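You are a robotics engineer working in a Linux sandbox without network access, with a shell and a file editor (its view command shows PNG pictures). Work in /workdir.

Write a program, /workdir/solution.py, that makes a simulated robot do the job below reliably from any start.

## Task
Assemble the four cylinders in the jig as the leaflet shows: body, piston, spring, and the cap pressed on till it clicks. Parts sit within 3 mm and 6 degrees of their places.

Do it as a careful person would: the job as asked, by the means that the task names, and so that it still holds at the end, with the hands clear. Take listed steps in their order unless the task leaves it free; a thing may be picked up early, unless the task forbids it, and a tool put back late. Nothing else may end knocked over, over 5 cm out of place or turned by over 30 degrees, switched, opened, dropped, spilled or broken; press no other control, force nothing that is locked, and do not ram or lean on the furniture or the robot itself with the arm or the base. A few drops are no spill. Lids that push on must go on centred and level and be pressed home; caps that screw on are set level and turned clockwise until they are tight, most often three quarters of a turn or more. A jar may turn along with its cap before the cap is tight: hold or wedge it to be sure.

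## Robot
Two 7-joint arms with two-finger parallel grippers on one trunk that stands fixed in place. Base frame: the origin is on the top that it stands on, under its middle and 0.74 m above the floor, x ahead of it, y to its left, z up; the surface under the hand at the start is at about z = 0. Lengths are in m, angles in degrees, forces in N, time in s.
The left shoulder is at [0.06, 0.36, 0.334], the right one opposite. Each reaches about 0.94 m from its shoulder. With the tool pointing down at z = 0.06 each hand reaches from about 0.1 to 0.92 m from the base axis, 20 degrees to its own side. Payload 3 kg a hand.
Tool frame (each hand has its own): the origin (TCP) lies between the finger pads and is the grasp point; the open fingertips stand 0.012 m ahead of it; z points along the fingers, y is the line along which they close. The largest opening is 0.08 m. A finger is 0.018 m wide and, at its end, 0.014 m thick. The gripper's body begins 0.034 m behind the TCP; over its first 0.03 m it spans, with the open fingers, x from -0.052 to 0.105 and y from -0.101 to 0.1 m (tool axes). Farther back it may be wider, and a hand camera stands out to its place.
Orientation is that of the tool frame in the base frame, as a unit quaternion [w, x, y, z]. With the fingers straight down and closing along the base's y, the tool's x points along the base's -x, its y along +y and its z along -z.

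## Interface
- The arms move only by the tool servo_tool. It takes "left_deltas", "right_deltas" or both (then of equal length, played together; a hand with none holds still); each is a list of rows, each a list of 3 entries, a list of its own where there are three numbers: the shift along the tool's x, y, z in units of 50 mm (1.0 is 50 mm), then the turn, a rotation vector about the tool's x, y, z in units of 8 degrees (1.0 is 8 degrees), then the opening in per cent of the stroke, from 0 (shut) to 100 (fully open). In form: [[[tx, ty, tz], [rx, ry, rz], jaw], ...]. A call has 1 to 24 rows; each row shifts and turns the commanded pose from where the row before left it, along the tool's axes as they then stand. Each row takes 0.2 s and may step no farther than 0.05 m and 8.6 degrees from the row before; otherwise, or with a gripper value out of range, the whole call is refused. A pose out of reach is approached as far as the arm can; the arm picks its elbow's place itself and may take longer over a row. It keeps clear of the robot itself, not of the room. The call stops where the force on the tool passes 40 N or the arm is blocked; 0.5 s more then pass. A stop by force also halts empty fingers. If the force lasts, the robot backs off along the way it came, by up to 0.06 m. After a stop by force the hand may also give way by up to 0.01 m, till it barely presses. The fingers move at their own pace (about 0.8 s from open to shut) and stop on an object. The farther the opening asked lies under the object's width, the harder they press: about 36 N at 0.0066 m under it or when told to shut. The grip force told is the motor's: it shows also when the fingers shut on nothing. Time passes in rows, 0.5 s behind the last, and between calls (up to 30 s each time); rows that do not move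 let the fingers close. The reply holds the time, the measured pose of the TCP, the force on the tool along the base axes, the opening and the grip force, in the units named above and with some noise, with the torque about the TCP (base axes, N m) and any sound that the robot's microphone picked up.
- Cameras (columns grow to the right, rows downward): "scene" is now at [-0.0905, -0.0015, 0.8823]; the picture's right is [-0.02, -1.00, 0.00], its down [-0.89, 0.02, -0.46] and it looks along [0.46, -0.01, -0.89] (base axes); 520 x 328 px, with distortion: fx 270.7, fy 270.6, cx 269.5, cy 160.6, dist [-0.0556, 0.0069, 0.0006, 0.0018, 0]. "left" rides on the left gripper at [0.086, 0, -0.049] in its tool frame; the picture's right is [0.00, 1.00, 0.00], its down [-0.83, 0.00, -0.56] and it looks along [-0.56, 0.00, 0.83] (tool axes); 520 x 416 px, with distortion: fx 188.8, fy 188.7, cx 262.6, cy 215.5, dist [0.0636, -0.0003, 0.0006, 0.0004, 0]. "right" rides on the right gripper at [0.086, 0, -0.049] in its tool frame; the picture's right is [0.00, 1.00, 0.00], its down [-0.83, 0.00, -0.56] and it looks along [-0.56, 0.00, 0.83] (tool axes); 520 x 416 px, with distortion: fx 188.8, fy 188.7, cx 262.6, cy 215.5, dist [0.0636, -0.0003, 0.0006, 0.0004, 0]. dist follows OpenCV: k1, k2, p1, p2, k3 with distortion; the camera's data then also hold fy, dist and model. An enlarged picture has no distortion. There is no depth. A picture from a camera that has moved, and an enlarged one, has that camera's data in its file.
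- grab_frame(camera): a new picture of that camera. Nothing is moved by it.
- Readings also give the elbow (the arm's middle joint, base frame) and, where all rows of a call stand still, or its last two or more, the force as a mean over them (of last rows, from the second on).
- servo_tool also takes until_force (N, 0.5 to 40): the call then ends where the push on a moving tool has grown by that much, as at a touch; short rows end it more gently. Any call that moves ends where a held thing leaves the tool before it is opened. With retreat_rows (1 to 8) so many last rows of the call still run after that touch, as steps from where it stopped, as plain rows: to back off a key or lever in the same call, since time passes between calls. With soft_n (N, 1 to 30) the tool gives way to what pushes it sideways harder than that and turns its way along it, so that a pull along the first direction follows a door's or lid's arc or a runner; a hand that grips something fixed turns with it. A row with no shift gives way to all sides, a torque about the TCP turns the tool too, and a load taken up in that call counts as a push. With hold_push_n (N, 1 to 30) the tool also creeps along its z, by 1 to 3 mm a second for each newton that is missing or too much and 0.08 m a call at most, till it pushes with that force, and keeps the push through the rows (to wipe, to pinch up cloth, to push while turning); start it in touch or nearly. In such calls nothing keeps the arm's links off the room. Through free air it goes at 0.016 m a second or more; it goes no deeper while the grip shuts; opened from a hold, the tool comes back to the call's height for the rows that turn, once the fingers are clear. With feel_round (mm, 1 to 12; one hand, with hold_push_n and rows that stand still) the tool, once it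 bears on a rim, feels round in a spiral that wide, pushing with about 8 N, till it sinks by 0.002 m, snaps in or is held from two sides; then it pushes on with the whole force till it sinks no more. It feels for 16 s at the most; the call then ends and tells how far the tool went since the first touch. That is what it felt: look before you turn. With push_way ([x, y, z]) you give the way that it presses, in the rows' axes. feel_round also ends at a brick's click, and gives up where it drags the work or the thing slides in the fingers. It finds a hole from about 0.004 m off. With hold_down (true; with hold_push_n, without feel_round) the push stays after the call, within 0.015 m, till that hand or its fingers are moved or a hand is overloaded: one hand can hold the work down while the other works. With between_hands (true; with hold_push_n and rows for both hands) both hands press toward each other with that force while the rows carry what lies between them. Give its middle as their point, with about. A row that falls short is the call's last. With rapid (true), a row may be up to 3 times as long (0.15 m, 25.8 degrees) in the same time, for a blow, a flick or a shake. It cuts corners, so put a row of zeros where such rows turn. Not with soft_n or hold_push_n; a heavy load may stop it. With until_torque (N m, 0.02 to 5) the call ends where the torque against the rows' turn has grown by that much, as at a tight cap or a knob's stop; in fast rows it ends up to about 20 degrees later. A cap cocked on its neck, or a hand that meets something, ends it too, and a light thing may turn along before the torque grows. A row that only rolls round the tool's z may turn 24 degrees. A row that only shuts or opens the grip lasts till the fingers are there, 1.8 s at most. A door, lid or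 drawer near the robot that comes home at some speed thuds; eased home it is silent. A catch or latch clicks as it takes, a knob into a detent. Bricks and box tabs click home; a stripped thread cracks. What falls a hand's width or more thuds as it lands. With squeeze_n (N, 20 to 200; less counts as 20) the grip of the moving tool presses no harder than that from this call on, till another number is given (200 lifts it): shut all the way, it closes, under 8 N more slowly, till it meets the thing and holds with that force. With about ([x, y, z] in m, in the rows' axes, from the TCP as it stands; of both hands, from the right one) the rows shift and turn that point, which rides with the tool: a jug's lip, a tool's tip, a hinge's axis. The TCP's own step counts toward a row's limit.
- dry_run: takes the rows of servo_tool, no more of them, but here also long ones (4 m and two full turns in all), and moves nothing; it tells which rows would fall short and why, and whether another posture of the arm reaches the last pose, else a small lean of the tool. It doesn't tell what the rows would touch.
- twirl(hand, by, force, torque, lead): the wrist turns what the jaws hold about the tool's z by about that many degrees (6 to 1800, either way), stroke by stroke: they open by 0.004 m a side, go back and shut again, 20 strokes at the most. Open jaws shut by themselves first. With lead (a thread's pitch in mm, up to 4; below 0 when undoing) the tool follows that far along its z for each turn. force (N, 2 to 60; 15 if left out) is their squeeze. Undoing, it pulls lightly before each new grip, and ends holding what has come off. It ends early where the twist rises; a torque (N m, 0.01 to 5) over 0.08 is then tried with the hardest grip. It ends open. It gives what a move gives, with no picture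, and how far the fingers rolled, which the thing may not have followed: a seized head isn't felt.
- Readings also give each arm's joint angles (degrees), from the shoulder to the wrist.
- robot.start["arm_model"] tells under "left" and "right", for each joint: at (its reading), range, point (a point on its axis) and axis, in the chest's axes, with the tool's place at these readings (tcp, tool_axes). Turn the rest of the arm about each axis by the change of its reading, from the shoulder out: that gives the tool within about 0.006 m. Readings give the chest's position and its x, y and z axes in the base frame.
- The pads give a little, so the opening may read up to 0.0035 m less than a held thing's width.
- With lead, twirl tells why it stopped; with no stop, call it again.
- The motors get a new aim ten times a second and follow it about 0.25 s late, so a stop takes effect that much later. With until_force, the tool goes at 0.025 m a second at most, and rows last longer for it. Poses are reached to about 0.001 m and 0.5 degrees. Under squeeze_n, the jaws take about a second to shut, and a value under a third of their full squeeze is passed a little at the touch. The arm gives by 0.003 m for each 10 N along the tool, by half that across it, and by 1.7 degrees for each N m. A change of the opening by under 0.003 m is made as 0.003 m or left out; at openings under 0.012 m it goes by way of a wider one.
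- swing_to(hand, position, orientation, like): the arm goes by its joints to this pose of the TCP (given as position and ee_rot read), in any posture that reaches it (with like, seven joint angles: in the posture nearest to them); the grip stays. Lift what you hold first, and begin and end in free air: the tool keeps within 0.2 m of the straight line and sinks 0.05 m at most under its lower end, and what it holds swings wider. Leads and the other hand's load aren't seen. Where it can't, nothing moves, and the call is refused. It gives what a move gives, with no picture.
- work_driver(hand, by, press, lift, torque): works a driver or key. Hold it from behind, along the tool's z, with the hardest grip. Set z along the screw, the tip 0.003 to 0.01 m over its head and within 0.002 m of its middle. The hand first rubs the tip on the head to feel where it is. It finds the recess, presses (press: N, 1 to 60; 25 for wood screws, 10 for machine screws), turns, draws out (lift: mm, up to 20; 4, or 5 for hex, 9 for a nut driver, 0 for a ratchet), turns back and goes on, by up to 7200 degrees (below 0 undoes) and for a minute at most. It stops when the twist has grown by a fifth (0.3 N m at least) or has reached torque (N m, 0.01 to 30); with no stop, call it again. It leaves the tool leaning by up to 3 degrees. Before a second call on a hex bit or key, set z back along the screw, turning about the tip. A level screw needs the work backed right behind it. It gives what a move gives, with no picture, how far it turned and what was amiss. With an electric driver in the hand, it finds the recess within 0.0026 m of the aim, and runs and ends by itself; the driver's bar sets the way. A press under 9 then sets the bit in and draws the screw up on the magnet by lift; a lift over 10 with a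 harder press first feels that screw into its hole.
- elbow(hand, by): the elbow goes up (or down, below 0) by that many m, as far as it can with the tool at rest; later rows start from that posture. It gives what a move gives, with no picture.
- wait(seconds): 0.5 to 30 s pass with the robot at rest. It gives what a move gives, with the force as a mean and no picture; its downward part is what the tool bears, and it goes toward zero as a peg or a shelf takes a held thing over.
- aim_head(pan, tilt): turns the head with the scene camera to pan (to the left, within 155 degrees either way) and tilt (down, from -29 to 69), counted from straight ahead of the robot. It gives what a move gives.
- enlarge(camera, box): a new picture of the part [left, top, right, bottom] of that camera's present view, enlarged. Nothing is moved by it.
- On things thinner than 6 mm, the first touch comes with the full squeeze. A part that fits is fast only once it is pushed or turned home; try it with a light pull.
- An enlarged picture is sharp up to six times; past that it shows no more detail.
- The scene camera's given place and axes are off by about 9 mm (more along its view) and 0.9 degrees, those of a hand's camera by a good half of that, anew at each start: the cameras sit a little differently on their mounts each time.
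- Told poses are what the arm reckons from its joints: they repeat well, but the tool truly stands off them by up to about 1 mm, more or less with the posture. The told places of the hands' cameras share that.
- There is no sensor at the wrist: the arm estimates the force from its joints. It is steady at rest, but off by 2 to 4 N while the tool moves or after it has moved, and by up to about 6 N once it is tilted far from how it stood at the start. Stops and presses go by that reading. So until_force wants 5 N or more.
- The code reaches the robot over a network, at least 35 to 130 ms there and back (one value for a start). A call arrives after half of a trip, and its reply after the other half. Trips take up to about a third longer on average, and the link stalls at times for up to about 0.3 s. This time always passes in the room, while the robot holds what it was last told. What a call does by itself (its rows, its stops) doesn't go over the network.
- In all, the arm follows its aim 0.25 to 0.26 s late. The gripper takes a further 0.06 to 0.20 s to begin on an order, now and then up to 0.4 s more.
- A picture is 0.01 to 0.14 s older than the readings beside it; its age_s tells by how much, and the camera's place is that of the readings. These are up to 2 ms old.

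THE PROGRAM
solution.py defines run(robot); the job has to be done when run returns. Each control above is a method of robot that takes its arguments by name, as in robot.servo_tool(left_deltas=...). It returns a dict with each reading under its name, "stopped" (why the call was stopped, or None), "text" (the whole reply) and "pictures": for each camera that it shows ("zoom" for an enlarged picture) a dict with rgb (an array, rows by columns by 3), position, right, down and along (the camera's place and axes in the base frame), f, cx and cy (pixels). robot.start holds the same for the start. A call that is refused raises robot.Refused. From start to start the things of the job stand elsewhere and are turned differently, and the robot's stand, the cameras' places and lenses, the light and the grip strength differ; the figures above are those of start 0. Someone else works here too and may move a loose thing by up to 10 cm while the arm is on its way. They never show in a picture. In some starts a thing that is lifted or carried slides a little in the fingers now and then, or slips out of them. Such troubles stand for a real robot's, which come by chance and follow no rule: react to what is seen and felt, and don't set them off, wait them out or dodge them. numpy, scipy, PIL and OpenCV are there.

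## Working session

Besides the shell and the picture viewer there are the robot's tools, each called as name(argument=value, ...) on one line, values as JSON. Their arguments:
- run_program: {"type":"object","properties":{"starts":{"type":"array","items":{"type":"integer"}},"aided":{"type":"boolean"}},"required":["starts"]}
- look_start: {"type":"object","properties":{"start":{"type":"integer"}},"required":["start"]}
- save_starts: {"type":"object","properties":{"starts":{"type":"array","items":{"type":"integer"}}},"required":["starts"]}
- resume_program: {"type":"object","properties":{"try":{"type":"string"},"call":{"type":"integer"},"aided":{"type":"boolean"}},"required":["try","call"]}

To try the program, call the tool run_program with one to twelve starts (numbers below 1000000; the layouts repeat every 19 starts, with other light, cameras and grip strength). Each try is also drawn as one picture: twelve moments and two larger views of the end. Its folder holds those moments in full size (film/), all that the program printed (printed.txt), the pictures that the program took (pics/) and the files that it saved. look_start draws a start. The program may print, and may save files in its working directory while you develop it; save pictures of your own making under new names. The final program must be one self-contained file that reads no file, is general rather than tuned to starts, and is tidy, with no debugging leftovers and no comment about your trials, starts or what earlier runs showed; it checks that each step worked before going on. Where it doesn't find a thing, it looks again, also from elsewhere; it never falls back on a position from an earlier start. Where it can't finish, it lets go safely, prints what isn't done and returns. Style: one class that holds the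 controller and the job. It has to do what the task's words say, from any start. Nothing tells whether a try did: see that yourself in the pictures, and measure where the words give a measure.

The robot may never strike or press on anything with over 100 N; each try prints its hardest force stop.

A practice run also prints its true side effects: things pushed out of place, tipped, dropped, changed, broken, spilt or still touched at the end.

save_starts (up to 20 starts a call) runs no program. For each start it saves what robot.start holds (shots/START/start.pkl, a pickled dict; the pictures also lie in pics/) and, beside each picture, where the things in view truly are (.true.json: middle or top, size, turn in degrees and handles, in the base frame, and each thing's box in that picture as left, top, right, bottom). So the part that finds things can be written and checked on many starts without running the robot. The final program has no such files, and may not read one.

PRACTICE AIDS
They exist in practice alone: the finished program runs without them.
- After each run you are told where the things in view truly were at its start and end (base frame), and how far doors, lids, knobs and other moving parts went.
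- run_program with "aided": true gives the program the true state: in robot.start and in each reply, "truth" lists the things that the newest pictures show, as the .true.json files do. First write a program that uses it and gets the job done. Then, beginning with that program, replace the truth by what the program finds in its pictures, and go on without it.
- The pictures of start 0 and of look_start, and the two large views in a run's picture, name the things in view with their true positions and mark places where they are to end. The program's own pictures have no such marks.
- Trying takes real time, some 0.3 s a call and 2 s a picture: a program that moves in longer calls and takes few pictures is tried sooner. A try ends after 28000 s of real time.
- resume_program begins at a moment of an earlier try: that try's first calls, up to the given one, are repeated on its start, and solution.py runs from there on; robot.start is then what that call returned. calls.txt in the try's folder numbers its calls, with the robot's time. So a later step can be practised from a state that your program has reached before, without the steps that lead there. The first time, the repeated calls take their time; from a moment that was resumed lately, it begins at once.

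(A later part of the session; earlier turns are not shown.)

run_program(starts=[128,129,130,131,132,133,134,135,136,137,138,139], aided=true)

```text
start 128: the program ran to its end; ended at 898 s after 539 calls; force stops 0; side effects: none; picture: runs/034_start128/film.png
truly, at the start (base frame, m): black cylinder body middle [0.368, 0.23, 0.041], turned -90.0 degrees; small silver piston middle [0.414, -0.187, 0.024], turned -87.0 degrees; return spring middle [0.366, 0.004, 0.007], turned -65.0 degrees; red cylinder body middle [0.534, 0.354, 0.017], turned -100.0 degrees; large black piston middle [0.294, -0.192, 0.024], turned -87.0 degrees; return spring middle [0.376, 0.103, 0.007], turned 62.0 degrees; silver cylinder body middle [0.392, 0.379, 0.017], turned -100.0 degrees; large black piston middle [0.474, -0.184, 0.024], turned -87.0 degrees; black cylinder body middle [0.463, 0.366, 0.017], turned -100.0 degrees; small silver piston middle [0.354, -0.189, 0.024], turned -87.0 degrees; blue end cap middle [0.348, -0.313, 0.01], turned -90.0 degrees; blue end cap middle [0.416, -0.312, 0.01], turned -90.0 degrees; blue end cap middle [0.484, -0.311, 0.01], turned -90.0 degrees; blue end cap middle [0.552, -0.311, 0.01], turned -90.0 degrees; leaflet middle [0.642, -0.03, 0.133], turned -90.0 degrees; long grey tray middle [0.463, 0.366, 0.005], turned -100.0 degrees
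truly, at the end (base frame, m): black cylinder body middle [0.298, 0.132, 0.027], turned -60.0 degrees; small silver piston middle [0.299, -0.072, 0.037], turned -87.0 degrees; return spring middle [0.298, 0.065, 0.029], turned -68.0 degrees; red cylinder body middle [0.298, 0.064, 0.027], turned -96.0 degrees; return spring middle [0.299, 0.131, 0.029], turned 51.0 degrees; silver cylinder body middle [0.299, -0.004, 0.027], turned -100.0 degrees; large black piston middle [0.299, -0.004, 0.037], turned -58.0 degrees; return spring middle [0.3, -0.073, 0.029], turned 82.0 degrees; black cylinder body middle [0.299, -0.072, 0.027], turned -105.0 degrees; blue end cap middle [0.298, 0.132, 0.043], turned -30.0 degrees; blue end cap middle [0.298, 0.064, 0.042], turned -45.0 degrees; blue end cap middle [0.299, -0.004, 0.043], turned -15.0 degrees; blue end cap middle [0.299, -0.072, 0.042], turned 60.0 degrees
stacks [4, 4, 4, 4] pressed [0, 1, 2, 3] calls 539 pics 142 time 897.6 bumps 0 grip@145 grip@187

start 129: the program ran to its end; ended at 842 s after 534 calls; force stops 0; side effects: none; picture: runs/034_start129/film.png
truly, at the start (base frame, m): black cylinder body middle [0.368, 0.28, 0.041], turned -90.0 degrees; small silver piston middle [0.385, -0.151, 0.024], turned -90.0 degrees; return spring middle [0.368, 0.073, 0.007], turned -92.0 degrees; red cylinder body middle [0.397, 0.395, 0.017], turned -105.0 degrees; large black piston middle [0.265, -0.151, 0.024], turned -90.0 degrees; return spring middle [0.39, -0.183, 0.011], turned -167.0 degrees; silver cylinder body middle [0.258, 0.433, 0.017], turned -105.0 degrees; large black piston middle [0.445, -0.151, 0.024], turned -90.0 degrees; return spring middle [0.436, 0.209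, 0.007], turned 90.0 degrees; black cylinder body middle [0.327, 0.414, 0.017], turned -105.0 degrees; small silver piston middle [0.325, -0.151, 0.024], turned -90.0 degrees; return spring middle [0.46, 0.048, 0.007], turned 86.0 degrees; blue end cap middle [0.253, -0.334, 0.01], turned -71.0 degrees; blue end cap middle [0.317, -0.312, 0.01], turned -71.0 degrees; blue end cap middle [0.382, -0.29, 0.01], turned -71.0 degrees; blue end cap middle [0.446, -0.269, 0.01], turned -71.0 degrees
truly, at the end (base frame, m): black cylinder body middle [0.298, 0.182, 0.027], turned -75.0 degrees; small silver piston middle [0.297, -0.023, 0.037], turned -94.0 degrees; return spring middle [0.299, 0.181, 0.029], turned -108.0 degrees; red cylinder body middle [0.298, 0.115, 0.027], turned -135.0 degrees; silver cylinder body middle [0.298, 0.046, 0.027], turned -65.0 degrees; return spring middle [0.297, 0.114, 0.029], turned 62.0 degrees; black cylinder body middle [0.298, -0.022, 0.027], turned -165.0 degrees; return spring middle [0.297, -0.022, 0.029], turned -8.0 degrees; blue end cap middle [0.298, -0.022, 0.042], turned -87.0 degrees; blue end cap middle [0.298, 0.046, 0.042], turned -88.0 degrees; blue end cap middle [0.298, 0.114, 0.043], turned -56.0 degrees; blue end cap middle [0.299, 0.182, 0.043], turned -27.0 degrees
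stacks [4, 4, 4, 4] pressed [0, 1, 2, 3] calls 534 pics 138 time 841.7 bumps 0 grip@183 put_down@364

start 130: the program ran to its end; ended at 825 s after 515 calls; force stops 0; side effects: none; picture: runs/034_start130/film.png
truly, at the start (base frame, m): black cylinder body middle [0.378, 0.233, 0.041], turned -92.0 degrees; small silver piston middle [0.39, -0.166, 0.024], turned -89.0 degrees; return spring middle [0.576, 0.326, 0.007], turned 121.0 degrees; red cylinder body middle [0.404, 0.365, 0.017], turned -92.0 degrees; large black piston middle [0.27, -0.168, 0.024], turned -89.0 degrees; return spring middle [0.486, 0.034, 0.007], turned -40.0 degrees; silver cylinder body middle [0.261, 0.37, 0.017], turned -92.0 degrees; large black piston middle [0.45, -0.165, 0.024], turned -89.0 degrees; return spring middle [0.377, 0.106, 0.007], turned 100.0 degrees; black cylinder body middle [0.333, 0.368, 0.017], turned -92.0 degrees; small silver piston middle [0.33, -0.167, 0.024], turned -89.0 degrees; blue end cap middle [0.284, -0.309, 0.01], turned -102.0 degrees; blue end cap middle [0.35, -0.323, 0.01], turned -102.0 degrees; blue end cap middle [0.417, -0.337, 0.01], turned -102.0 degrees; blue end cap middle [0.483, -0.352, 0.01], turned -102.0 degrees; leaflet middle [0.642, -0.03, 0.133], turned -90.0 degrees
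truly, at the end (base frame, m): black cylinder body middle [0.298, 0.132, 0.027], turned -76.0 degrees; small silver piston middle [0.298, -0.073, 0.037], turned -119.0 degrees; return spring middle [0.297, -0.073, 0.029], turned 35.0 degrees; red cylinder body middle [0.298, 0.063, 0.027], turned -46.0 degrees; return spring middle [0.297, -0.006, 0.029], turned -40.0 degrees; silver cylinder body middle [0.298, -0.004, 0.027], turned -61.0 degrees; return spring middle [0.298, 0.132, 0.029], turned 87.0 degrees; black cylinder body middle [0.298, -0.073, 0.027], turned 46.0 degrees; return spring middle [0.298, 0.063, 0.029], turned -62.0 degrees; blue end cap middle [0.298, 0.133, 0.043], turned -162.0 degrees; blue end cap middle [0.298, 0.063, 0.043], turned -87.0 degrees; blue end cap middle [0.298, -0.004, 0.043], turned 168.0 degrees; blue end cap middle [0.298, -0.073, 0.043], turned -100.0 degrees
stacks [4, 4, 4, 4] pressed [0, 1, 2, 3] calls 515 pics 131 time 824.9 bumps 0

start 131: the program ran to its end; ended at 831 s after 509 calls; force stops 0; side effects: none; picture: runs/034_start131/film.png
truly, at the start (base frame, m): black cylinder body middle [0.377, 0.178, 0.041], turned -95.0 degrees; small silver piston middle [0.372, -0.211, 0.024], turned -76.0 degrees; red cylinder body middle [0.394, 0.329, 0.017], turned -84.0 degrees; large black piston middle [0.255, -0.239, 0.024], turned -76.0 degrees; return spring middle [0.343, 0.042, 0.007], turned 179.0 degrees; silver cylinder body middle [0.251, 0.315, 0.017], turned -84.0 degrees; large black piston middle [0.43, -0.197, 0.024], turned -76.0 degrees; return spring middle [0.484, 0.092, 0.007], turned 16.0 degrees; black cylinder body middle [0.323, 0.322, 0.017], turned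 -84.0 degrees; small silver piston middle [0.313, -0.225, 0.024], turned -76.0 degrees; blue end cap middle [0.349, -0.402, 0.01], turned -80.0 degrees; blue end cap middle [0.416, -0.391, 0.01], turned -80.0 degrees; blue end cap middle [0.483, -0.38, 0.01], turned -80.0 degrees; blue end cap middle [0.551, -0.368, 0.01], turned -80.0 degrees; leaflet middle [0.642, -0.078, 0.133], turned -91.0 degrees; pressure gauge middle [0.473, 0.437, 0.027], turned -90.0 degrees
truly, at the end (base frame, m): black cylinder body middle [0.299, 0.082, 0.027], turned -124.0 degrees; small silver piston middle [0.299, 0.082, 0.037], turned -46.0 degrees; return spring middle [0.297, 0.013, 0.029], turned 173.0 degrees; red cylinder body middle [0.298, 0.013, 0.027], turned -54.0 degrees; return spring middle [0.298, 0.082, 0.029], turned -122.0 degrees; silver cylinder body middle [0.298, -0.054, 0.027], turned -66.0 degrees; large black piston middle [0.298, 0.013, 0.037], turned -47.0 degrees; return spring middle [0.297, -0.055, 0.029], turned 22.0 degrees; black cylinder body middle [0.297, -0.122, 0.027], turned -75.0 degrees; small silver piston middle [0.297, -0.122, 0.037], turned -62.0 degrees; return spring middle [0.297, -0.122, 0.029], turned 16.0 degrees; blue end cap middle [0.299, 0.082, 0.042], turned 159.0 degrees; blue end cap middle [0.298, 0.013, 0.042], turned 85.0 degrees; blue end cap middle [0.298, -0.054, 0.043], turned 25.0 degrees; blue end cap middle [0.297, -0.122, 0.043], turned 70.0 degrees
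stacks [4, 4, 4, 4] pressed [0, 1, 2, 3] calls 509 pics 129 time 830.8 bumps 0 ease_off@59

start 132: the program ran to its end; ended at 876 s after 521 calls; force stops 0; side effects: none; picture: runs/034_start132/film.png
truly, at the start (base frame, m): black cylinder body middle [0.368, 0.18, 0.041], turned -90.0 degrees; small silver piston middle [0.352, -0.233, 0.024], turned -99.0 degrees; return spring middle [0.502, 0.07, 0.007], turned -101.0 degrees; red cylinder body middle [0.433, 0.293, 0.017], turned -85.0 degrees; large black piston middle [0.233, -0.215, 0.024], turned -99.0 degrees; return spring middle [0.373, 0.257, 0.01], turned -168.0 degrees; silver cylinder body middle [0.29, 0.282, 0.017], turned -85.0 degrees; large black piston middle [0.411, -0.242, 0.024], turned -99.0 degrees; black cylinder body middle [0.362, 0.287, 0.017], turned -85.0 degrees; small silver piston middle [0.292, -0.224, 0.024], turned -99.0 degrees; blue end cap middle [0.334, -0.387, 0.01], turned -83.0 degrees; blue end cap middle [0.401, -0.379, 0.01], turned -83.0 degrees; blue end cap middle [0.469, -0.371, 0.01], turned -83.0 degrees; blue end cap middle [0.537, -0.363, 0.01], turned -83.0 degrees; leaflet middle [0.642, -0.08, 0.133], turned -90.0 degrees; pressure gauge middle [0.473, 0.437, 0.027], turned -90.0 degrees
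truly, at the end (base frame, m): black cylinder body middle [0.298, 0.082, 0.027], turned -91.0 degrees; small silver piston middle [0.299, -0.123, 0.037], turned -128.0 degrees; return spring middle [0.299, -0.054, 0.029], turned -100.0 degrees; red cylinder body middle [0.298, 0.013, 0.027], turned -35.0 degrees; return spring middle [0.299, -0.123, 0.029], turned -158.0 degrees; silver cylinder body middle [0.298, -0.054, 0.027], turned -99.0 degrees; large black piston middle [0.299, -0.055, 0.037], turned -63.0 degrees; return spring middle [0.297, 0.083, 0.029], turned 87.0 degrees; black cylinder body middle [0.298, -0.123, 0.027], turned 110.0 degrees; return spring middle [0.298, 0.015, 0.029], turned -147.0 degrees; blue end cap middle [0.298, 0.082, 0.043], turned 137.0 degrees; blue end cap middle [0.298, 0.013, 0.042], turned -158.0 degrees; blue end cap middle [0.299, -0.055, 0.043], turned -98.0 degrees; blue end cap middle [0.298, -0.123, 0.042], turned 66.0 degrees
stacks [4, 4, 4, 4] pressed [0, 1, 2, 3] calls 521 pics 132 time 875.5 bumps 0 put_down@341

start 133: the program ran to its end; ended at 834 s after 511 calls; force stops 0; side effects: none; picture: runs/034_start133/film.png
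truly, at the start (base frame, m): black cylinder body middle [0.368, 0.18, 0.041], turned -90.0 degrees; small silver piston middle [0.397, -0.223, 0.024], turned -91.0 degrees; red cylinder body middle [0.431, 0.343, 0.017], turned -89.0 degrees; large black piston middle [0.277, -0.22, 0.024], turned -91.0 degrees; return spring middle [0.521, -0.101, 0.007], turned -16.0 degrees; silver cylinder body middle [0.287, 0.341, 0.017], turned -89.0 degrees; large black piston middle [0.457, -0.225, 0.024], turned -91.0 degrees; black cylinder body middle [0.359, 0.342, 0.017], turned -89.0 degrees; small silver piston middle [0.337, -0.222, 0.024], turned -91.0 degrees; return spring middle [0.512, 0.03, 0.007], turned 144.0 degrees; blue end cap middle [0.219, -0.415, 0.01], turned -87.0 degrees; blue end cap middle [0.287, -0.412, 0.01], turned -87.0 degrees; blue end cap middle [0.355, -0.408, 0.01], turned -87.0 degrees; blue end cap middle [0.423, -0.405, 0.01], turned -87.0 degrees; leaflet middle [0.652, -0.111, 0.133], turned -90.0 degrees; pressure gauge middle [0.473, 0.437, 0.027], turned -90.0 degrees
truly, at the end (base frame, m): black cylinder body middle [0.298, 0.082, 0.027], turned -120.0 degrees; small silver piston middle [0.298, -0.122, 0.037], turned -76.0 degrees; return spring middle [0.298, -0.123, 0.029], turned 53.0 degrees; red cylinder body middle [0.298, 0.013, 0.027], turned -44.0 degrees; return spring middle [0.298, -0.056, 0.029], turned -75.0 degrees; silver cylinder body middle [0.298, -0.055, 0.027], turned 75.0 degrees; large black piston middle [0.299, -0.055, 0.037], turned -122.0 degrees; return spring middle [0.297, 0.081, 0.029], turned 115.0 degrees; black cylinder body middle [0.298, -0.122, 0.027], turned -44.0 degrees; small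 silver piston middle [0.298, 0.082, 0.037], turned -62.0 degrees; return spring middle [0.298, 0.013, 0.029], turned 171.0 degrees; blue end cap middle [0.298, -0.055, 0.043], turned -117.0 degrees; blue end cap middle [0.298, 0.013, 0.042], turned 78.0 degrees; blue end cap middle [0.298, 0.082, 0.043], turned 109.0 degrees; blue end cap middle [0.298, -0.122, 0.043], turned -75.0 degrees
stacks [4, 4, 4, 4] pressed [0, 1, 2, 3] calls 511 pics 132 time 834.1 bumps 0 put_down@336

start 134: the program ran to its end; ended at 984 s after 636 calls; force stops 0; side effects: none; picture: runs/034_start134/film.png
truly, at the start (base frame, m): black cylinder body middle [0.368, 0.28, 0.041], turned -90.0 degrees; small silver piston middle [0.357, -0.155, 0.024], turned -89.0 degrees; red cylinder body middle [0.533, 0.422, 0.017], turned -74.0 degrees; large black piston middle [0.237, -0.157, 0.024], turned -89.0 degrees; return spring middle [0.515, 0.033, 0.007], turned 80.0 degrees; silver cylinder body middle [0.394, 0.381, 0.017], turned -74.0 degrees; large black piston middle [0.417, -0.154, 0.024], turned -89.0 degrees; black cylinder body middle [0.464, 0.402, 0.017], turned -74.0 degrees; small silver piston middle [0.297, -0.156, 0.024], turned -89.0 degrees; return spring middle [0.395, -0.343, 0.007], turned 170.0 degrees; blue end cap middle [0.183, -0.272, 0.01], turned -92.0 degrees; blue end cap middle [0.251, -0.275, 0.01], turned -92.0 degrees; blue end cap middle [0.319, -0.278, 0.01], turned -92.0 degrees; blue end cap middle [0.387, -0.281, 0.01], turned -92.0 degrees; pressure gauge middle [0.473, 0.537, 0.027], turned -90.0 degrees; green air coupling middle [0.473, 0.593, 0.027], turned -90.0 degrees
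truly, at the end (base frame, m): black cylinder body middle [0.298, 0.182, 0.027], turned -60.0 degrees; red cylinder body middle [0.298, 0.114, 0.027], turned -133.0 degrees; silver cylinder body middle [0.298, 0.046, 0.027], turned -133.0 degrees; large black piston middle [0.298, 0.045, 0.037], turned -103.0 degrees; black cylinder body middle [0.297, -0.022, 0.027], turned -147.0 degrees; small silver piston middle [0.297, -0.021, 0.037], turned -59.0 degrees; blue end cap middle [0.298, 0.046, 0.043], turned -46.0 degrees; blue end cap middle [0.298, 0.182, 0.043], turned -61.0 degrees; blue end cap middle [0.299, 0.114, 0.043], turned -30.0 degrees; blue end cap middle [0.297, -0.022, 0.042], turned -16.0 degrees
stacks [4, 4, 4, 4] pressed [0, 1, 2, 3] calls 636 pics 183 time 984.0 bumps 0 search_a@257 put_down@416 put_down@461

start 135: the program ran to its end; ended at 894 s after 542 calls; force stops 0; side effects: none; picture: runs/034_start135/film.png
truly, at the start (base frame, m): black cylinder body middle [0.368, -0.02, 0.041], turned -90.0 degrees; small silver piston middle [0.428, -0.44, 0.024], turned -89.0 degrees; return spring middle [0.437, 0.095, 0.01], turned -91.0 degrees; red cylinder body middle [0.405, 0.117, 0.017], turned -91.0 degrees; large black piston middle [0.308, -0.442, 0.024], turned -89.0 degrees; silver cylinder body middle [0.261, 0.119, 0.017], turned -91.0 degrees; large black piston middle [0.488, -0.44, 0.024], turned -89.0 degrees; return spring middle [0.483, -0.168, 0.007], turned 33.0 degrees; black cylinder body middle [0.333, 0.118, 0.017], turned -91.0 degrees; small silver piston middle [0.368, -0.441, 0.024], turned -89.0 degrees; return spring middle [0.507, -0.661, 0.007], turned 70.0 degrees;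 blue end cap middle [0.299, -0.568, 0.01], turned -98.0 degrees; blue end cap middle [0.367, -0.577, 0.01], turned -98.0 degrees; blue end cap middle [0.434, -0.586, 0.01], turned -98.0 degrees; leaflet middle [0.648, -0.296, 0.133], turned -91.0 degrees; long green tray middle [0.398, -0.441, 0.005], turned -89.0 degrees
truly, at the end (base frame, m): black cylinder body middle [0.298, -0.118, 0.027], turned -105.0 degrees; small silver piston middle [0.299, -0.322, 0.037], turned -60.0 degrees; return spring middle [0.3, -0.322, 0.029], turned 112.0 degrees; red cylinder body middle [0.298, -0.186, 0.027], turned -121.0 degrees; return spring middle [0.298, -0.118, 0.029], turned -148.0 degrees; silver cylinder body middle [0.299, -0.254, 0.027], turned -105.0 degrees; black cylinder body middle [0.298, -0.322, 0.027], turned -46.0 degrees; blue end cap middle [0.298, -0.118, 0.042], turned -7.0 degrees; blue end cap middle [0.298, -0.186, 0.043], turned -37.0 degrees; blue end cap middle [0.299, -0.254, 0.043], turned -38.0 degrees; blue end cap middle [0.298, -0.322, 0.042], turned -54.0 degrees
stacks [4, 4, 4, 4] pressed [0, 1, 2, 3] calls 542 pics 129 time 893.7 bumps 0 put_down@349

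start 136: the program ran to its end; ended at 816 s after 495 calls; force stops 0; side effects: none; picture: runs/034_start136/film.png
truly, at the start (base frame, m): black cylinder body middle [0.368, 0.18, 0.041], turned -90.0 degrees; small silver piston middle [0.318, -0.262, 0.024], turned -98.0 degrees; return spring middle [0.49, 0.386, 0.007], turned -73.0 degrees; red cylinder body middle [0.406, 0.308, 0.017], turned -96.0 degrees; large black piston middle [0.2, -0.244, 0.024], turned -98.0 degrees; silver cylinder body middle [0.262, 0.323, 0.017], turned -96.0 degrees; large black piston middle [0.378, -0.27, 0.024], turned -98.0 degrees; black cylinder body middle [0.334, 0.315, 0.017], turned -96.0 degrees; small silver piston middle [0.259, -0.253, 0.024], turned -98.0 degrees; blue end cap middle [0.272, -0.403, 0.01], turned -93.0 degrees; blue end cap middle [0.34, -0.407, 0.01], turned -93.0 degrees; blue end cap middle [0.408, -0.411, 0.01], turned -93.0 degrees; blue end cap middle [0.476, -0.415, 0.01], turned -93.0 degrees; leaflet middle [0.642, -0.08, 0.133], turned -90.0 degrees; pressure gauge middle [0.473, 0.437, 0.027], turned -90.0 degrees; green air coupling middle [0.473, 0.493, 0.027], turned -90.0 degrees
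truly, at the end (base frame, m): black cylinder body middle [0.298, 0.082, 0.027], turned -103.0 degrees; small silver piston middle [0.298, -0.122, 0.037], turned -67.0 degrees; return spring middle [0.299, -0.121, 0.029], turned -102.0 degrees; red cylinder body middle [0.298, 0.014, 0.027], turned -110.0 degrees; return spring middle [0.3, 0.015, 0.029], turned -12.0 degrees; silver cylinder body middle [0.298, -0.054, 0.027], turned -35.0 degrees; large black piston middle [0.298, -0.055, 0.037], turned -98.0 degrees; return spring middle [0.298, -0.055, 0.029], turned -96.0 degrees; black cylinder body middle [0.298, -0.122, 0.027], turned -65.0 degrees; return spring middle [0.298, 0.082, 0.029], turned -17.0 degrees; blue end cap middle [0.298, 0.081, 0.043], turned -138.0 degrees; blue end cap middle [0.299, 0.014, 0.043], turned 162.0 degrees; blue end cap middle [0.298, -0.054, 0.043], turned 147.0 degrees; blue end cap middle [0.298, -0.122, 0.042], turned -15.0 degrees
stacks [4, 4, 4, 4] pressed [0, 1, 2, 3] calls 495 pics 129 time 816.2 bumps 0

start 137: the program ran to its end; ended at 903 s after 531 calls; force stops 0; side effects: none; picture: runs/034_start137/film.png
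truly, at the start (base frame, m): black cylinder body middle [0.368, 0.23, 0.041], turned -90.0 degrees; small silver piston middle [0.346, -0.186, 0.024], turned -85.0 degrees; red cylinder body middle [0.361, 0.339, 0.017], turned -108.0 degrees; large black piston middle [0.227, -0.196, 0.024], turned -85.0 degrees; return spring middle [0.506, 0.133, 0.007], turned 158.0 degrees; large black piston middle [0.406, -0.181, 0.024], turned -85.0 degrees; black cylinder body middle [0.292, 0.36, 0.017], turned -108.0 degrees; small silver piston middle [0.287, -0.191, 0.024], turned -85.0 degrees; blue end cap middle [0.285, -0.318, 0.01], turned -101.0 degrees; blue end cap middle [0.352, -0.331, 0.01], turned -101.0 degrees; blue end cap middle [0.419, -0.344, 0.01], turned -101.0 degrees; blue end cap middle [0.485, -0.357, 0.01], turned -101.0 degrees; leaflet middle [0.647, -0.027, 0.133], turned -91.0 degrees; pressure gauge middle [0.473, 0.487, 0.027], turned -90.0 degrees; green air coupling middle [0.473, 0.543, 0.027], turned -90.0 degrees; fittings holder middle [0.473, 0.535, 0.009], turned -90.0 degrees
truly, at the end (base frame, m): black cylinder body middle [0.298, 0.132, 0.027], turned -90.0 degrees; return spring middle [0.299, 0.064, 0.029], turned 11.0 degrees; red cylinder body middle [0.298, 0.064, 0.027], turned -47.0 degrees; return spring middle [0.298, -0.003, 0.029], turned 157.0 degrees; silver cylinder body middle [0.298, -0.004, 0.027], turned -45.0 degrees; return spring middle [0.298, 0.131, 0.029], turned 175.0 degrees; black cylinder body middle [0.298, -0.073, 0.027], turned 138.0 degrees; small silver piston middle [0.299, -0.073, 0.037], turned -72.0 degrees; return spring middle [0.298, -0.074, 0.029], turned -69.0 degrees; blue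 end cap middle [0.298, 0.132, 0.043], turned -146.0 degrees; blue end cap middle [0.298, 0.064, 0.042], turned -11.0 degrees; blue end cap middle [0.297, -0.004, 0.043], turned -27.0 degrees; blue end cap middle [0.298, -0.073, 0.042], turned -88.0 degrees
stacks [4, 4, 4, 4] pressed [0, 1, 2, 3] calls 531 pics 139 time 902.5 bumps 0 grip@175 examine@188

start 138: the program ran to its end; ended at 1192 s after 681 calls; force stops 0; side effects: none; picture: runs/034_start138/film.png
truly, at the start (base frame, m): black cylinder body middle [0.388, 0.181, 0.043], turned 93.0 degrees; small silver piston middle [0.404, -0.262, 0.024], turned -90.0 degrees; red cylinder body middle [0.469, 0.305, 0.017], turned -80.0 degrees; large black piston middle [0.284, -0.261, 0.024], turned -90.0 degrees; return spring middle [0.484, -0.006, 0.007], turned 131.0 degrees; silver cylinder body middle [0.327, 0.28, 0.017], turned -80.0 degrees; large black piston middle [0.464, -0.262, 0.024], turned -90.0 degrees; return spring middle [0.575, -0.365, 0.007], turned 88.0 degrees; black cylinder body middle [0.398, 0.292, 0.017], turned -80.0 degrees; small silver piston middle [0.344, -0.261, 0.024], turned -90.0 degrees; blue end cap middle [0.316, -0.39, 0.01], turned -89.0 degrees; blue end cap middle [0.384, -0.389, 0.01], turned -89.0 degrees; blue end cap middle [0.452, -0.387, 0.01], turned -89.0 degrees; blue end cap middle [0.52, -0.386, 0.01], turned -89.0 degrees; leaflet middle [0.642, -0.08, 0.133], turned -90.0 degrees; long grey tray middle [0.398, 0.292, 0.005], turned -80.0 degrees
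truly, at the end (base frame, m): black cylinder body middle [0.298, 0.082, 0.027], turned 89.0 degrees; small silver piston middle [0.298, -0.122, 0.037], turned -76.0 degrees; return spring middle [0.299, 0.082, 0.029], turned 137.0 degrees; red cylinder body middle [0.298, 0.014, 0.027], turned -154.0 degrees; return spring middle [0.297, 0.015, 0.029], turned 115.0 degrees; silver cylinder body middle [0.299, -0.054, 0.027], turned -93.0 degrees; large black piston middle [0.299, -0.054, 0.037], turned -150.0 degrees; return spring middle [0.297, -0.122, 0.029], turned -112.0 degrees; black cylinder body middle [0.298, -0.122, 0.027], turned -50.0 degrees; blue end cap middle [0.299, 0.082, 0.043], turned -150.0 degrees; blue end cap middle [0.298, 0.014, 0.043], turned 176.0 degrees; blue end cap middle [0.299, -0.054, 0.042], turned -76.0 degrees; blue end cap middle [0.298, -0.122, 0.042], turned -15.0 degrees
stacks [4, 4, 4, 4] pressed [0, 1, 2, 3] calls 681 pics 160 time 1191.6 bumps 0 ease_off@59 put_down@319 grip@355 grip@373 grip@391 grip@407 grip@424 put_down@448 measure@462 examine@462 measure@464 examine@464 measure@467 examine@467 grip@476 put_down@500

start 139: the program ran to its end; ended at 795 s after 500 calls; force stops 0; side effects: none; picture: runs/034_start139/film.png
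truly, at the start (base frame, m): black cylinder body middle [0.375, 0.281, 0.041], turned -85.0 degrees; small silver piston middle [0.339, -0.136, 0.024], turned -80.0 degrees; red cylinder body middle [0.443, 0.42, 0.017], turned -68.0 degrees; large black piston middle [0.221, -0.157, 0.024], turned -80.0 degrees; return spring middle [0.515, 0.184, 0.007], turned -172.0 degrees; silver cylinder body middle [0.31, 0.367, 0.017], turned -68.0 degrees; large black piston middle [0.398, -0.126, 0.024], turned -80.0 degrees; return spring middle [0.467, -0.059, 0.007], turned -96.0 degrees; black cylinder body middle [0.377, 0.393, 0.017], turned -68.0 degrees; small silver piston middle [0.28, -0.146, 0.024], turned -80.0 degrees; blue end cap middle [0.232, -0.309, 0.01], turned -81.0 degrees; blue end cap middle [0.299, -0.298, 0.01], turned -81.0 degrees; blue end cap middle [0.367, -0.287, 0.01], turned -81.0 degrees; blue end cap middle [0.434, -0.276, 0.01], turned -81.0 degrees; leaflet middle [0.646, 0.026, 0.133], turned -92.0 degrees; pressure gauge middle [0.473, 0.537, 0.027], turned -90.0 degrees
truly, at the end (base frame, m): black cylinder body middle [0.298, 0.182, 0.027], turned -85.0 degrees; return spring middle [0.298, -0.023, 0.029], turned -142.0 degrees; red cylinder body middle [0.298, 0.115, 0.027], turned -129.0 degrees; return spring middle [0.299, 0.115, 0.029], turned 120.0 degrees; silver cylinder body middle [0.298, 0.047, 0.027], turned -24.0 degrees; return spring middle [0.298, 0.048, 0.029], turned -80.0 degrees; black cylinder body middle [0.297, -0.022, 0.027], turned -37.0 degrees; small silver piston middle [0.297, -0.022, 0.037], turned -80.0 degrees; return spring middle [0.298, 0.182, 0.029], turned 47.0 degrees; blue end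 cap middle [0.298, -0.022, 0.043], turned -67.0 degrees; blue end cap middle [0.298, 0.115, 0.042], turned -96.0 degrees; blue end cap middle [0.298, 0.182, 0.042], turned -6.0 degrees; blue end cap middle [0.298, 0.047, 0.043], turned -81.0 degrees
stacks [4, 4, 4, 4] pressed [0, 1, 2, 3] calls 500 pics 128 time 795.0 bumps 0 ease_off@282
```

```bash
cd /workdir && ls && wc -l src/*.py && cp -r src src_034 && cat build.sh && cat tr.sh
```

```text
__pycache__
a.pkl
a.txt
b.pkl
b.txt
ba.py
build.sh
cache
cache.py
cam.py
core.py
dev
dl.py
drops.py
held_springs.pkl
k1.txt
k2.txt
kin.py
kinsim.py
mont.py
new1.py
new2.py
new3.py
o.png
pics
rl.py
runs
seat.py
seg.py
shots
solution.py
src
src_024
src_025
src_028
src_029
src_031
src_033
src_old3
src_old4
start0
sub.py
t1.py
t10.py
t11.py
t12.py
t13.py
t14.py
t15.py
t16.py
t17.py
t18.py
t19.py
t2.py
t20.py
t21.py
t22.py
t23.py
t24.py
t25.py
t26.py
t27.py
t28.py
t29.py
t3.py
t30.py
t31.py
t32.py
t33.py
t34.py
t35.py
t36.py
t37.py
t38.py
t39.py
t4.py
t40.py
t41.py
t42.py
t43.py
t44.py
t45.py
t46.py
t47.py
t48.py
t49.py
t5.py
t50.py
t51.py
t52.py
t53.py
t54.py
t55.py
t56.py
t57.py
t58.py
t59.py
t6.py
t60.py
t61.py
t62.py
t63.py
t64.py
t65.py
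t66.py
t67.py
t68.py
t69.py
t7.py
t70.py
t71.py
t72.py
t73.py
t74.py
t75.py
t76.py
t8.py
t80.py
t81.py
t82.py
t83.py
t84.py
t85.py
t9.py
t90.py
t91.py
t92.py
t93.py
t94.py
t95.py
tr.sh
v
xlib.py
  106 src/00_head.py
  207 src/10_geom.py
  103 src/12_map.py
  176 src/14_shapes.py
   44 src/15_fit.py
  220 src/16_find.py
  104 src/17_grasp.py
  179 src/20_motion.py
  162 src/30_travel.py
   61 src/40_calib.py
  150 src/50_search.py
  295 src/60_handle.py
   65 src/70_job.py
 1872 total
#!/bin/bash
cd /workdir; cat src/*.py > core.py
if [ -n "$1" ]; then cat core.py dev/log.py dev/$1.py > solution.py; else cp core.py solution.py; fi
if [ -n "$2" ]; then sed -i "s/^SLIP = 0/SLIP = $2/" solution.py; fi
python3 -m py_compile solution.py
#!/bin/bash
# tr.sh run start from to
grep -v " plan\| lower\|leave_on\|servo_tool.*changed by\|search_seats\|add_part\|REFUSED\|measure.*<seat\|line_up" /workdir/runs/$(printf %03d $1)_start$2/trace.txt | awk -v a=$3 -v b=$4 '{match($0,/#[0-9]+/); n=substr($0,RSTART+1,RLENGTH-1)+0; if(n>=a&&n<=b)print}' | grep -v " pick" | sed 's/cpu[0-9.]* //; s/ t=[0-9]*//; s/ax\[0.0, 0.0, 1.0\]/UP/g; s/, q\[[^]]*\]//; s/^ *//; s/measure\[\(left\|right\), \[<[^>]*>\], [^]]*\]/measure \1/; s/grip\[<[^>]*>,/grip[/; s/search_near\[[^]]*\]\]/search_near/; s/-> None //; s/\([0-9]\{2,\}\)\.[0-9]/\1/g' | cut -c1-${5:-200}
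```

```bash
cd /workdir && ./tr.sh 34 138 300 530 170 | head -120
```

```text
#301-303 measure[left, [<red body [297, 13, 14] UP>, <black piston [297, 13, 17] UP>], 0.0060, -15000] -> [<red body [298, 13, 14] UP>, <black piston [298, 13, 17] UP>] |
#301-308 insert[left, 1] -> True
#311-313 measure left -> [<spring [370, -323, 7.0] ax[0.07, 1.0, 0.0]>] | off truth [-2.7, -0.4, 0.0] tilt 90
#313-319 grip[ left, [371, -316, 17], R(yaw 86 tilt 42)] held <spring [-0.9, 0.0, 12] ax[-0.75, -0.0, -0.66]> holds True
#319-325 put_down[left] held <spring [-0.9, 0.0, 12] ax[-0.75, -0.0, -0.66]> tilt -22 lean 26 at [479, -160, 17]
#332-334 measure right -> [<spring [481, -162, 0.0] UP>] | off truth [-1.9, 0.7, 0.0] tilt 180
#332-334 examine[right, spring, [482, -165, 15]] <spring [481, -162, 0.0] UP> | off truth [-1.9, 0.7, 0.0] tilt 180
#326-334 search_lost[spring, [479, -160, 17]] found
#334-336 measure right -> [<spring [481, -162, 0.0] UP>] | off truth [-1.8, 0.6, 0.0] tilt 180
#336-342 grip[ right, [481, -162, 14], R(yaw 30 tilt 0)] held <spring [-0.7, 0.0, 14] ax[-0.0, -0.0, -1.0]> holds True
#342-344 measure[right, [<silver body [298, -53, 14] UP>, <black piston [298, -53, 17] UP>], 0.0060, 15002] -> [<silver body [298, -53, 14] UP>, <black piston [298, -53, 
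#342-349 insert[right, 2] -> True
#352-355 measure right -> [<spring [569, -364, 7.0] ax[1.0, -0.03, 0.0]>] | off truth [1.8, 0.4, 0.0] tilt 90
#355-363 grip[ right, [569, -366, 16], R(yaw 13 tilt -20)] held None holds False
#367-369 measure right -> [<spring [569, -365, 7.0] ax[1.0, -0.03, 0.0]>] | off truth [1.5, -0.7, 0.0] tilt 90
#367-369 examine[right, spring, [571, -363, 15]] <spring [569, -365, 7.0] ax[1.0, -0.03, 0.0]> | off truth [1.5, -0.7, 0.0] tilt 90
#364-369 search_lost[spring, [567, -363, 7.0]] found
#369-369 travel[right, [516, -379, 89], R(yaw -167 tilt 22)] -> False
#369-373 measure right -> [<spring [565, -362, 7.0] ax[1.0, -0.07, 0.0]>] | off truth [-2.9, 2.1, 0.0] tilt 90
#373-381 grip[ right, [569, -363, 17], R(yaw -169 tilt 42)] held None holds False
#387-389 measure right -> [<spring [569, -364, 7.0] ax[1.0, -0.03, 0.0]>] | off truth [1.2, -0.1, 0.0] tilt 90
#387-389 examine[right, spring, [571, -363, 15]] <spring [569, -364, 7.0] ax[1.0, -0.03, 0.0]> | off truth [1.2, -0.1, 0.0] tilt 90
#382-389 search_lost[spring, [569, -365, 7.0]] found
#389-391 measure right -> [<spring [567, -362, 7.0] ax[1.0, -0.07, 0.0]>] | off truth [-0.2, 2.5, 0.0] tilt 90
#391-397 grip[ right, [574, -362, 17], R(yaw -154 tilt 30)] held None holds False
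#403-405 measure right -> [<spring [569, -365, 7.0] ax[1.0, -0.03, 0.0]>] | off truth [1.7, -0.9, 0.0] tilt 90
#403-405 examine[right, spring, [571, -363, 15]] <spring [569, -365, 7.0] ax[1.0, -0.03, 0.0]> | off truth [1.7, -0.9, 0.0] tilt 90
#398-405 search_lost[spring, [569, -364, 7.0]] found
#405-407 measure right -> [<spring [567, -362, 7.0] ax[1.0, -0.07, 0.0]>] | off truth [-0.1, 2.5, 0.0] tilt 90
#407-416 grip[ right, [574, -362, 20], R(yaw 26 tilt -20)] held None holds False
#420-422 measure right -> [<spring [569, -365, 7.0] ax[0.98, 0.17, 0.0]>] | off truth [0.6, -0.1, 0.0] tilt 90
#420-422 examine[right, spring, [571, -363, 15]] <spring [569, -365, 7.0] ax[0.98, 0.17, 0.0]> | off truth [0.6, -0.1, 0.0] tilt 90
#417-422 search_lost[spring, [569, -365, 7.0]] found
#422-422 travel[right, [517, -380, 89], R(yaw -165 tilt 22)] -> False
#422-424 measure right -> [<spring [567, -362, 7.0] ax[0.99, 0.14, 0.0]>] | off truth [-1.6, 2.7, 0.0] tilt 90
#424-433 grip[ right, [563, -350, 17], R(yaw -162 tilt 42)] held None holds False
#438-440 measure right -> [<spring [609, -311, 7.0] ax[-0.88, 0.47, 0.0]>] | off truth [-0.6, -3.3, 0.0] tilt 90
#438-440 examine[right, spring, [597, -307, 15]] <spring [609, -311, 7.0] ax[-0.88, 0.47, 0.0]> | off truth [-0.6, -3.3, -0.0] tilt 90
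#434-440 search_lost[spring, [569, -365, 7.0]] found
#440-442 measure right -> [<spring [609, -309, 7.0] ax[-0.9, 0.44, 0.0]>] | off truth [-0.6, -1.5, 0.0] tilt 90
#442-448 grip[ right, [578, -317, 17], R(yaw -81 tilt 42)] held <spring [0.2, -5.7, 14] ax[-0.43, 0.82, -0.38]> holds True
#448-456 put_down[right] held <spring [0.2, -5.7, 14] ax[-0.43, 0.82, -0.38]> tilt -22 lean 59 at [480, -160, 18]
#462-464 measure right -> None
#462-464 examine[right, spring, [490, -169, 15]] nothing
#464-467 measure right -> None
#464-467 examine[right, spring, [538, -351, 15]] nothing
#467-469 measure right -> None
#467-469 examine[right, spring, [378, -307, 15]] nothing
#472-474 measure right -> [<spring [483, -172, 7.0] ax[0.53, 0.85, 0.0]>] | off truth [-3.0, -0.9, 0.0] tilt 90
#472-474 examine[right, spring, [490, -163, 15]] <spring [483, -172, 7.0] ax[0.53, 0.85, 0.0]> | off truth [-3.0, -0.9, 0.0] tilt 90
#457-474 search_lost[spring, [480, -160, 18]] found
#474-476 measure right -> [<spring [487, -169, 7.0] ax[0.5, 0.87, 0.0]>] | off truth [0.6, 2.8, 0.0] tilt 90
#476-483 grip[ right, [484, -166, 16], R(yaw 30 tilt -20)] held None holds False
#487-489 measure right -> [<spring [497, -157, 7.0] ax[0.87, 0.5, 0.0]>] | off truth [1.5, 2.0, 0.0] tilt 90
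#487-489 examine[right, spring, [500, -157, 15]] <spring [497, -157, 7.0] ax[0.87, 0.5, 0.0]> | off truth [1.5, 2.0, 0.0] tilt 90
#484-489 search_lost[spring, [483, -172, 7.0]] found
#491-494 measure left -> [<spring [495, -157, 7.0] ax[0.87, 0.5, 0.0]>] | off truth [-0.6, 2.1, 0.0] tilt 90
#494-500 grip[ left, [498, -155, 17], R(yaw -150 tilt 42)] held <spring [0.6, 0.0, 13] ax[-0.74, -0.0, -0.67]> holds True
#500-506 put_down[left] held <spring [0.6, 0.0, 13] ax[-0.74, -0.0, -0.67]> tilt -22 lean 26 at [479, -160, 16]
#513-515 measure right -> [<spring [478, -161, 0.0] UP>] | off truth [-1.1, -0.1, 0.0] tilt 0
#513-515 examine[right, spring, [480, -163, 15]] <spring [478, -161, 0.0] UP> | off truth [-1.1, -0.1, 0.0] tilt 0
#507-515 search_lost[spring, [479, -160, 16]] found
#516-519 measure left -> [<spring [480, -160, 0.0] UP>] | off truth [0.4, 0.4, 0.0] tilt 0
#519-525 grip[ left, [480, -160, 14], R(yaw -15 tilt 0)] held <spring [-0.3, -0.0, 14] ax[-0.0, 0.01, -1.0]> holds True
#525-527 measure[left, [<black body [298, -122, 14] UP>, <silver piston [298, -122, 17] UP>], 0.0060, -30004] -> [<black body [299, -122, 14] UP>, <silver piston [299, -1
#525-532 insert[left, 3] -> True
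```

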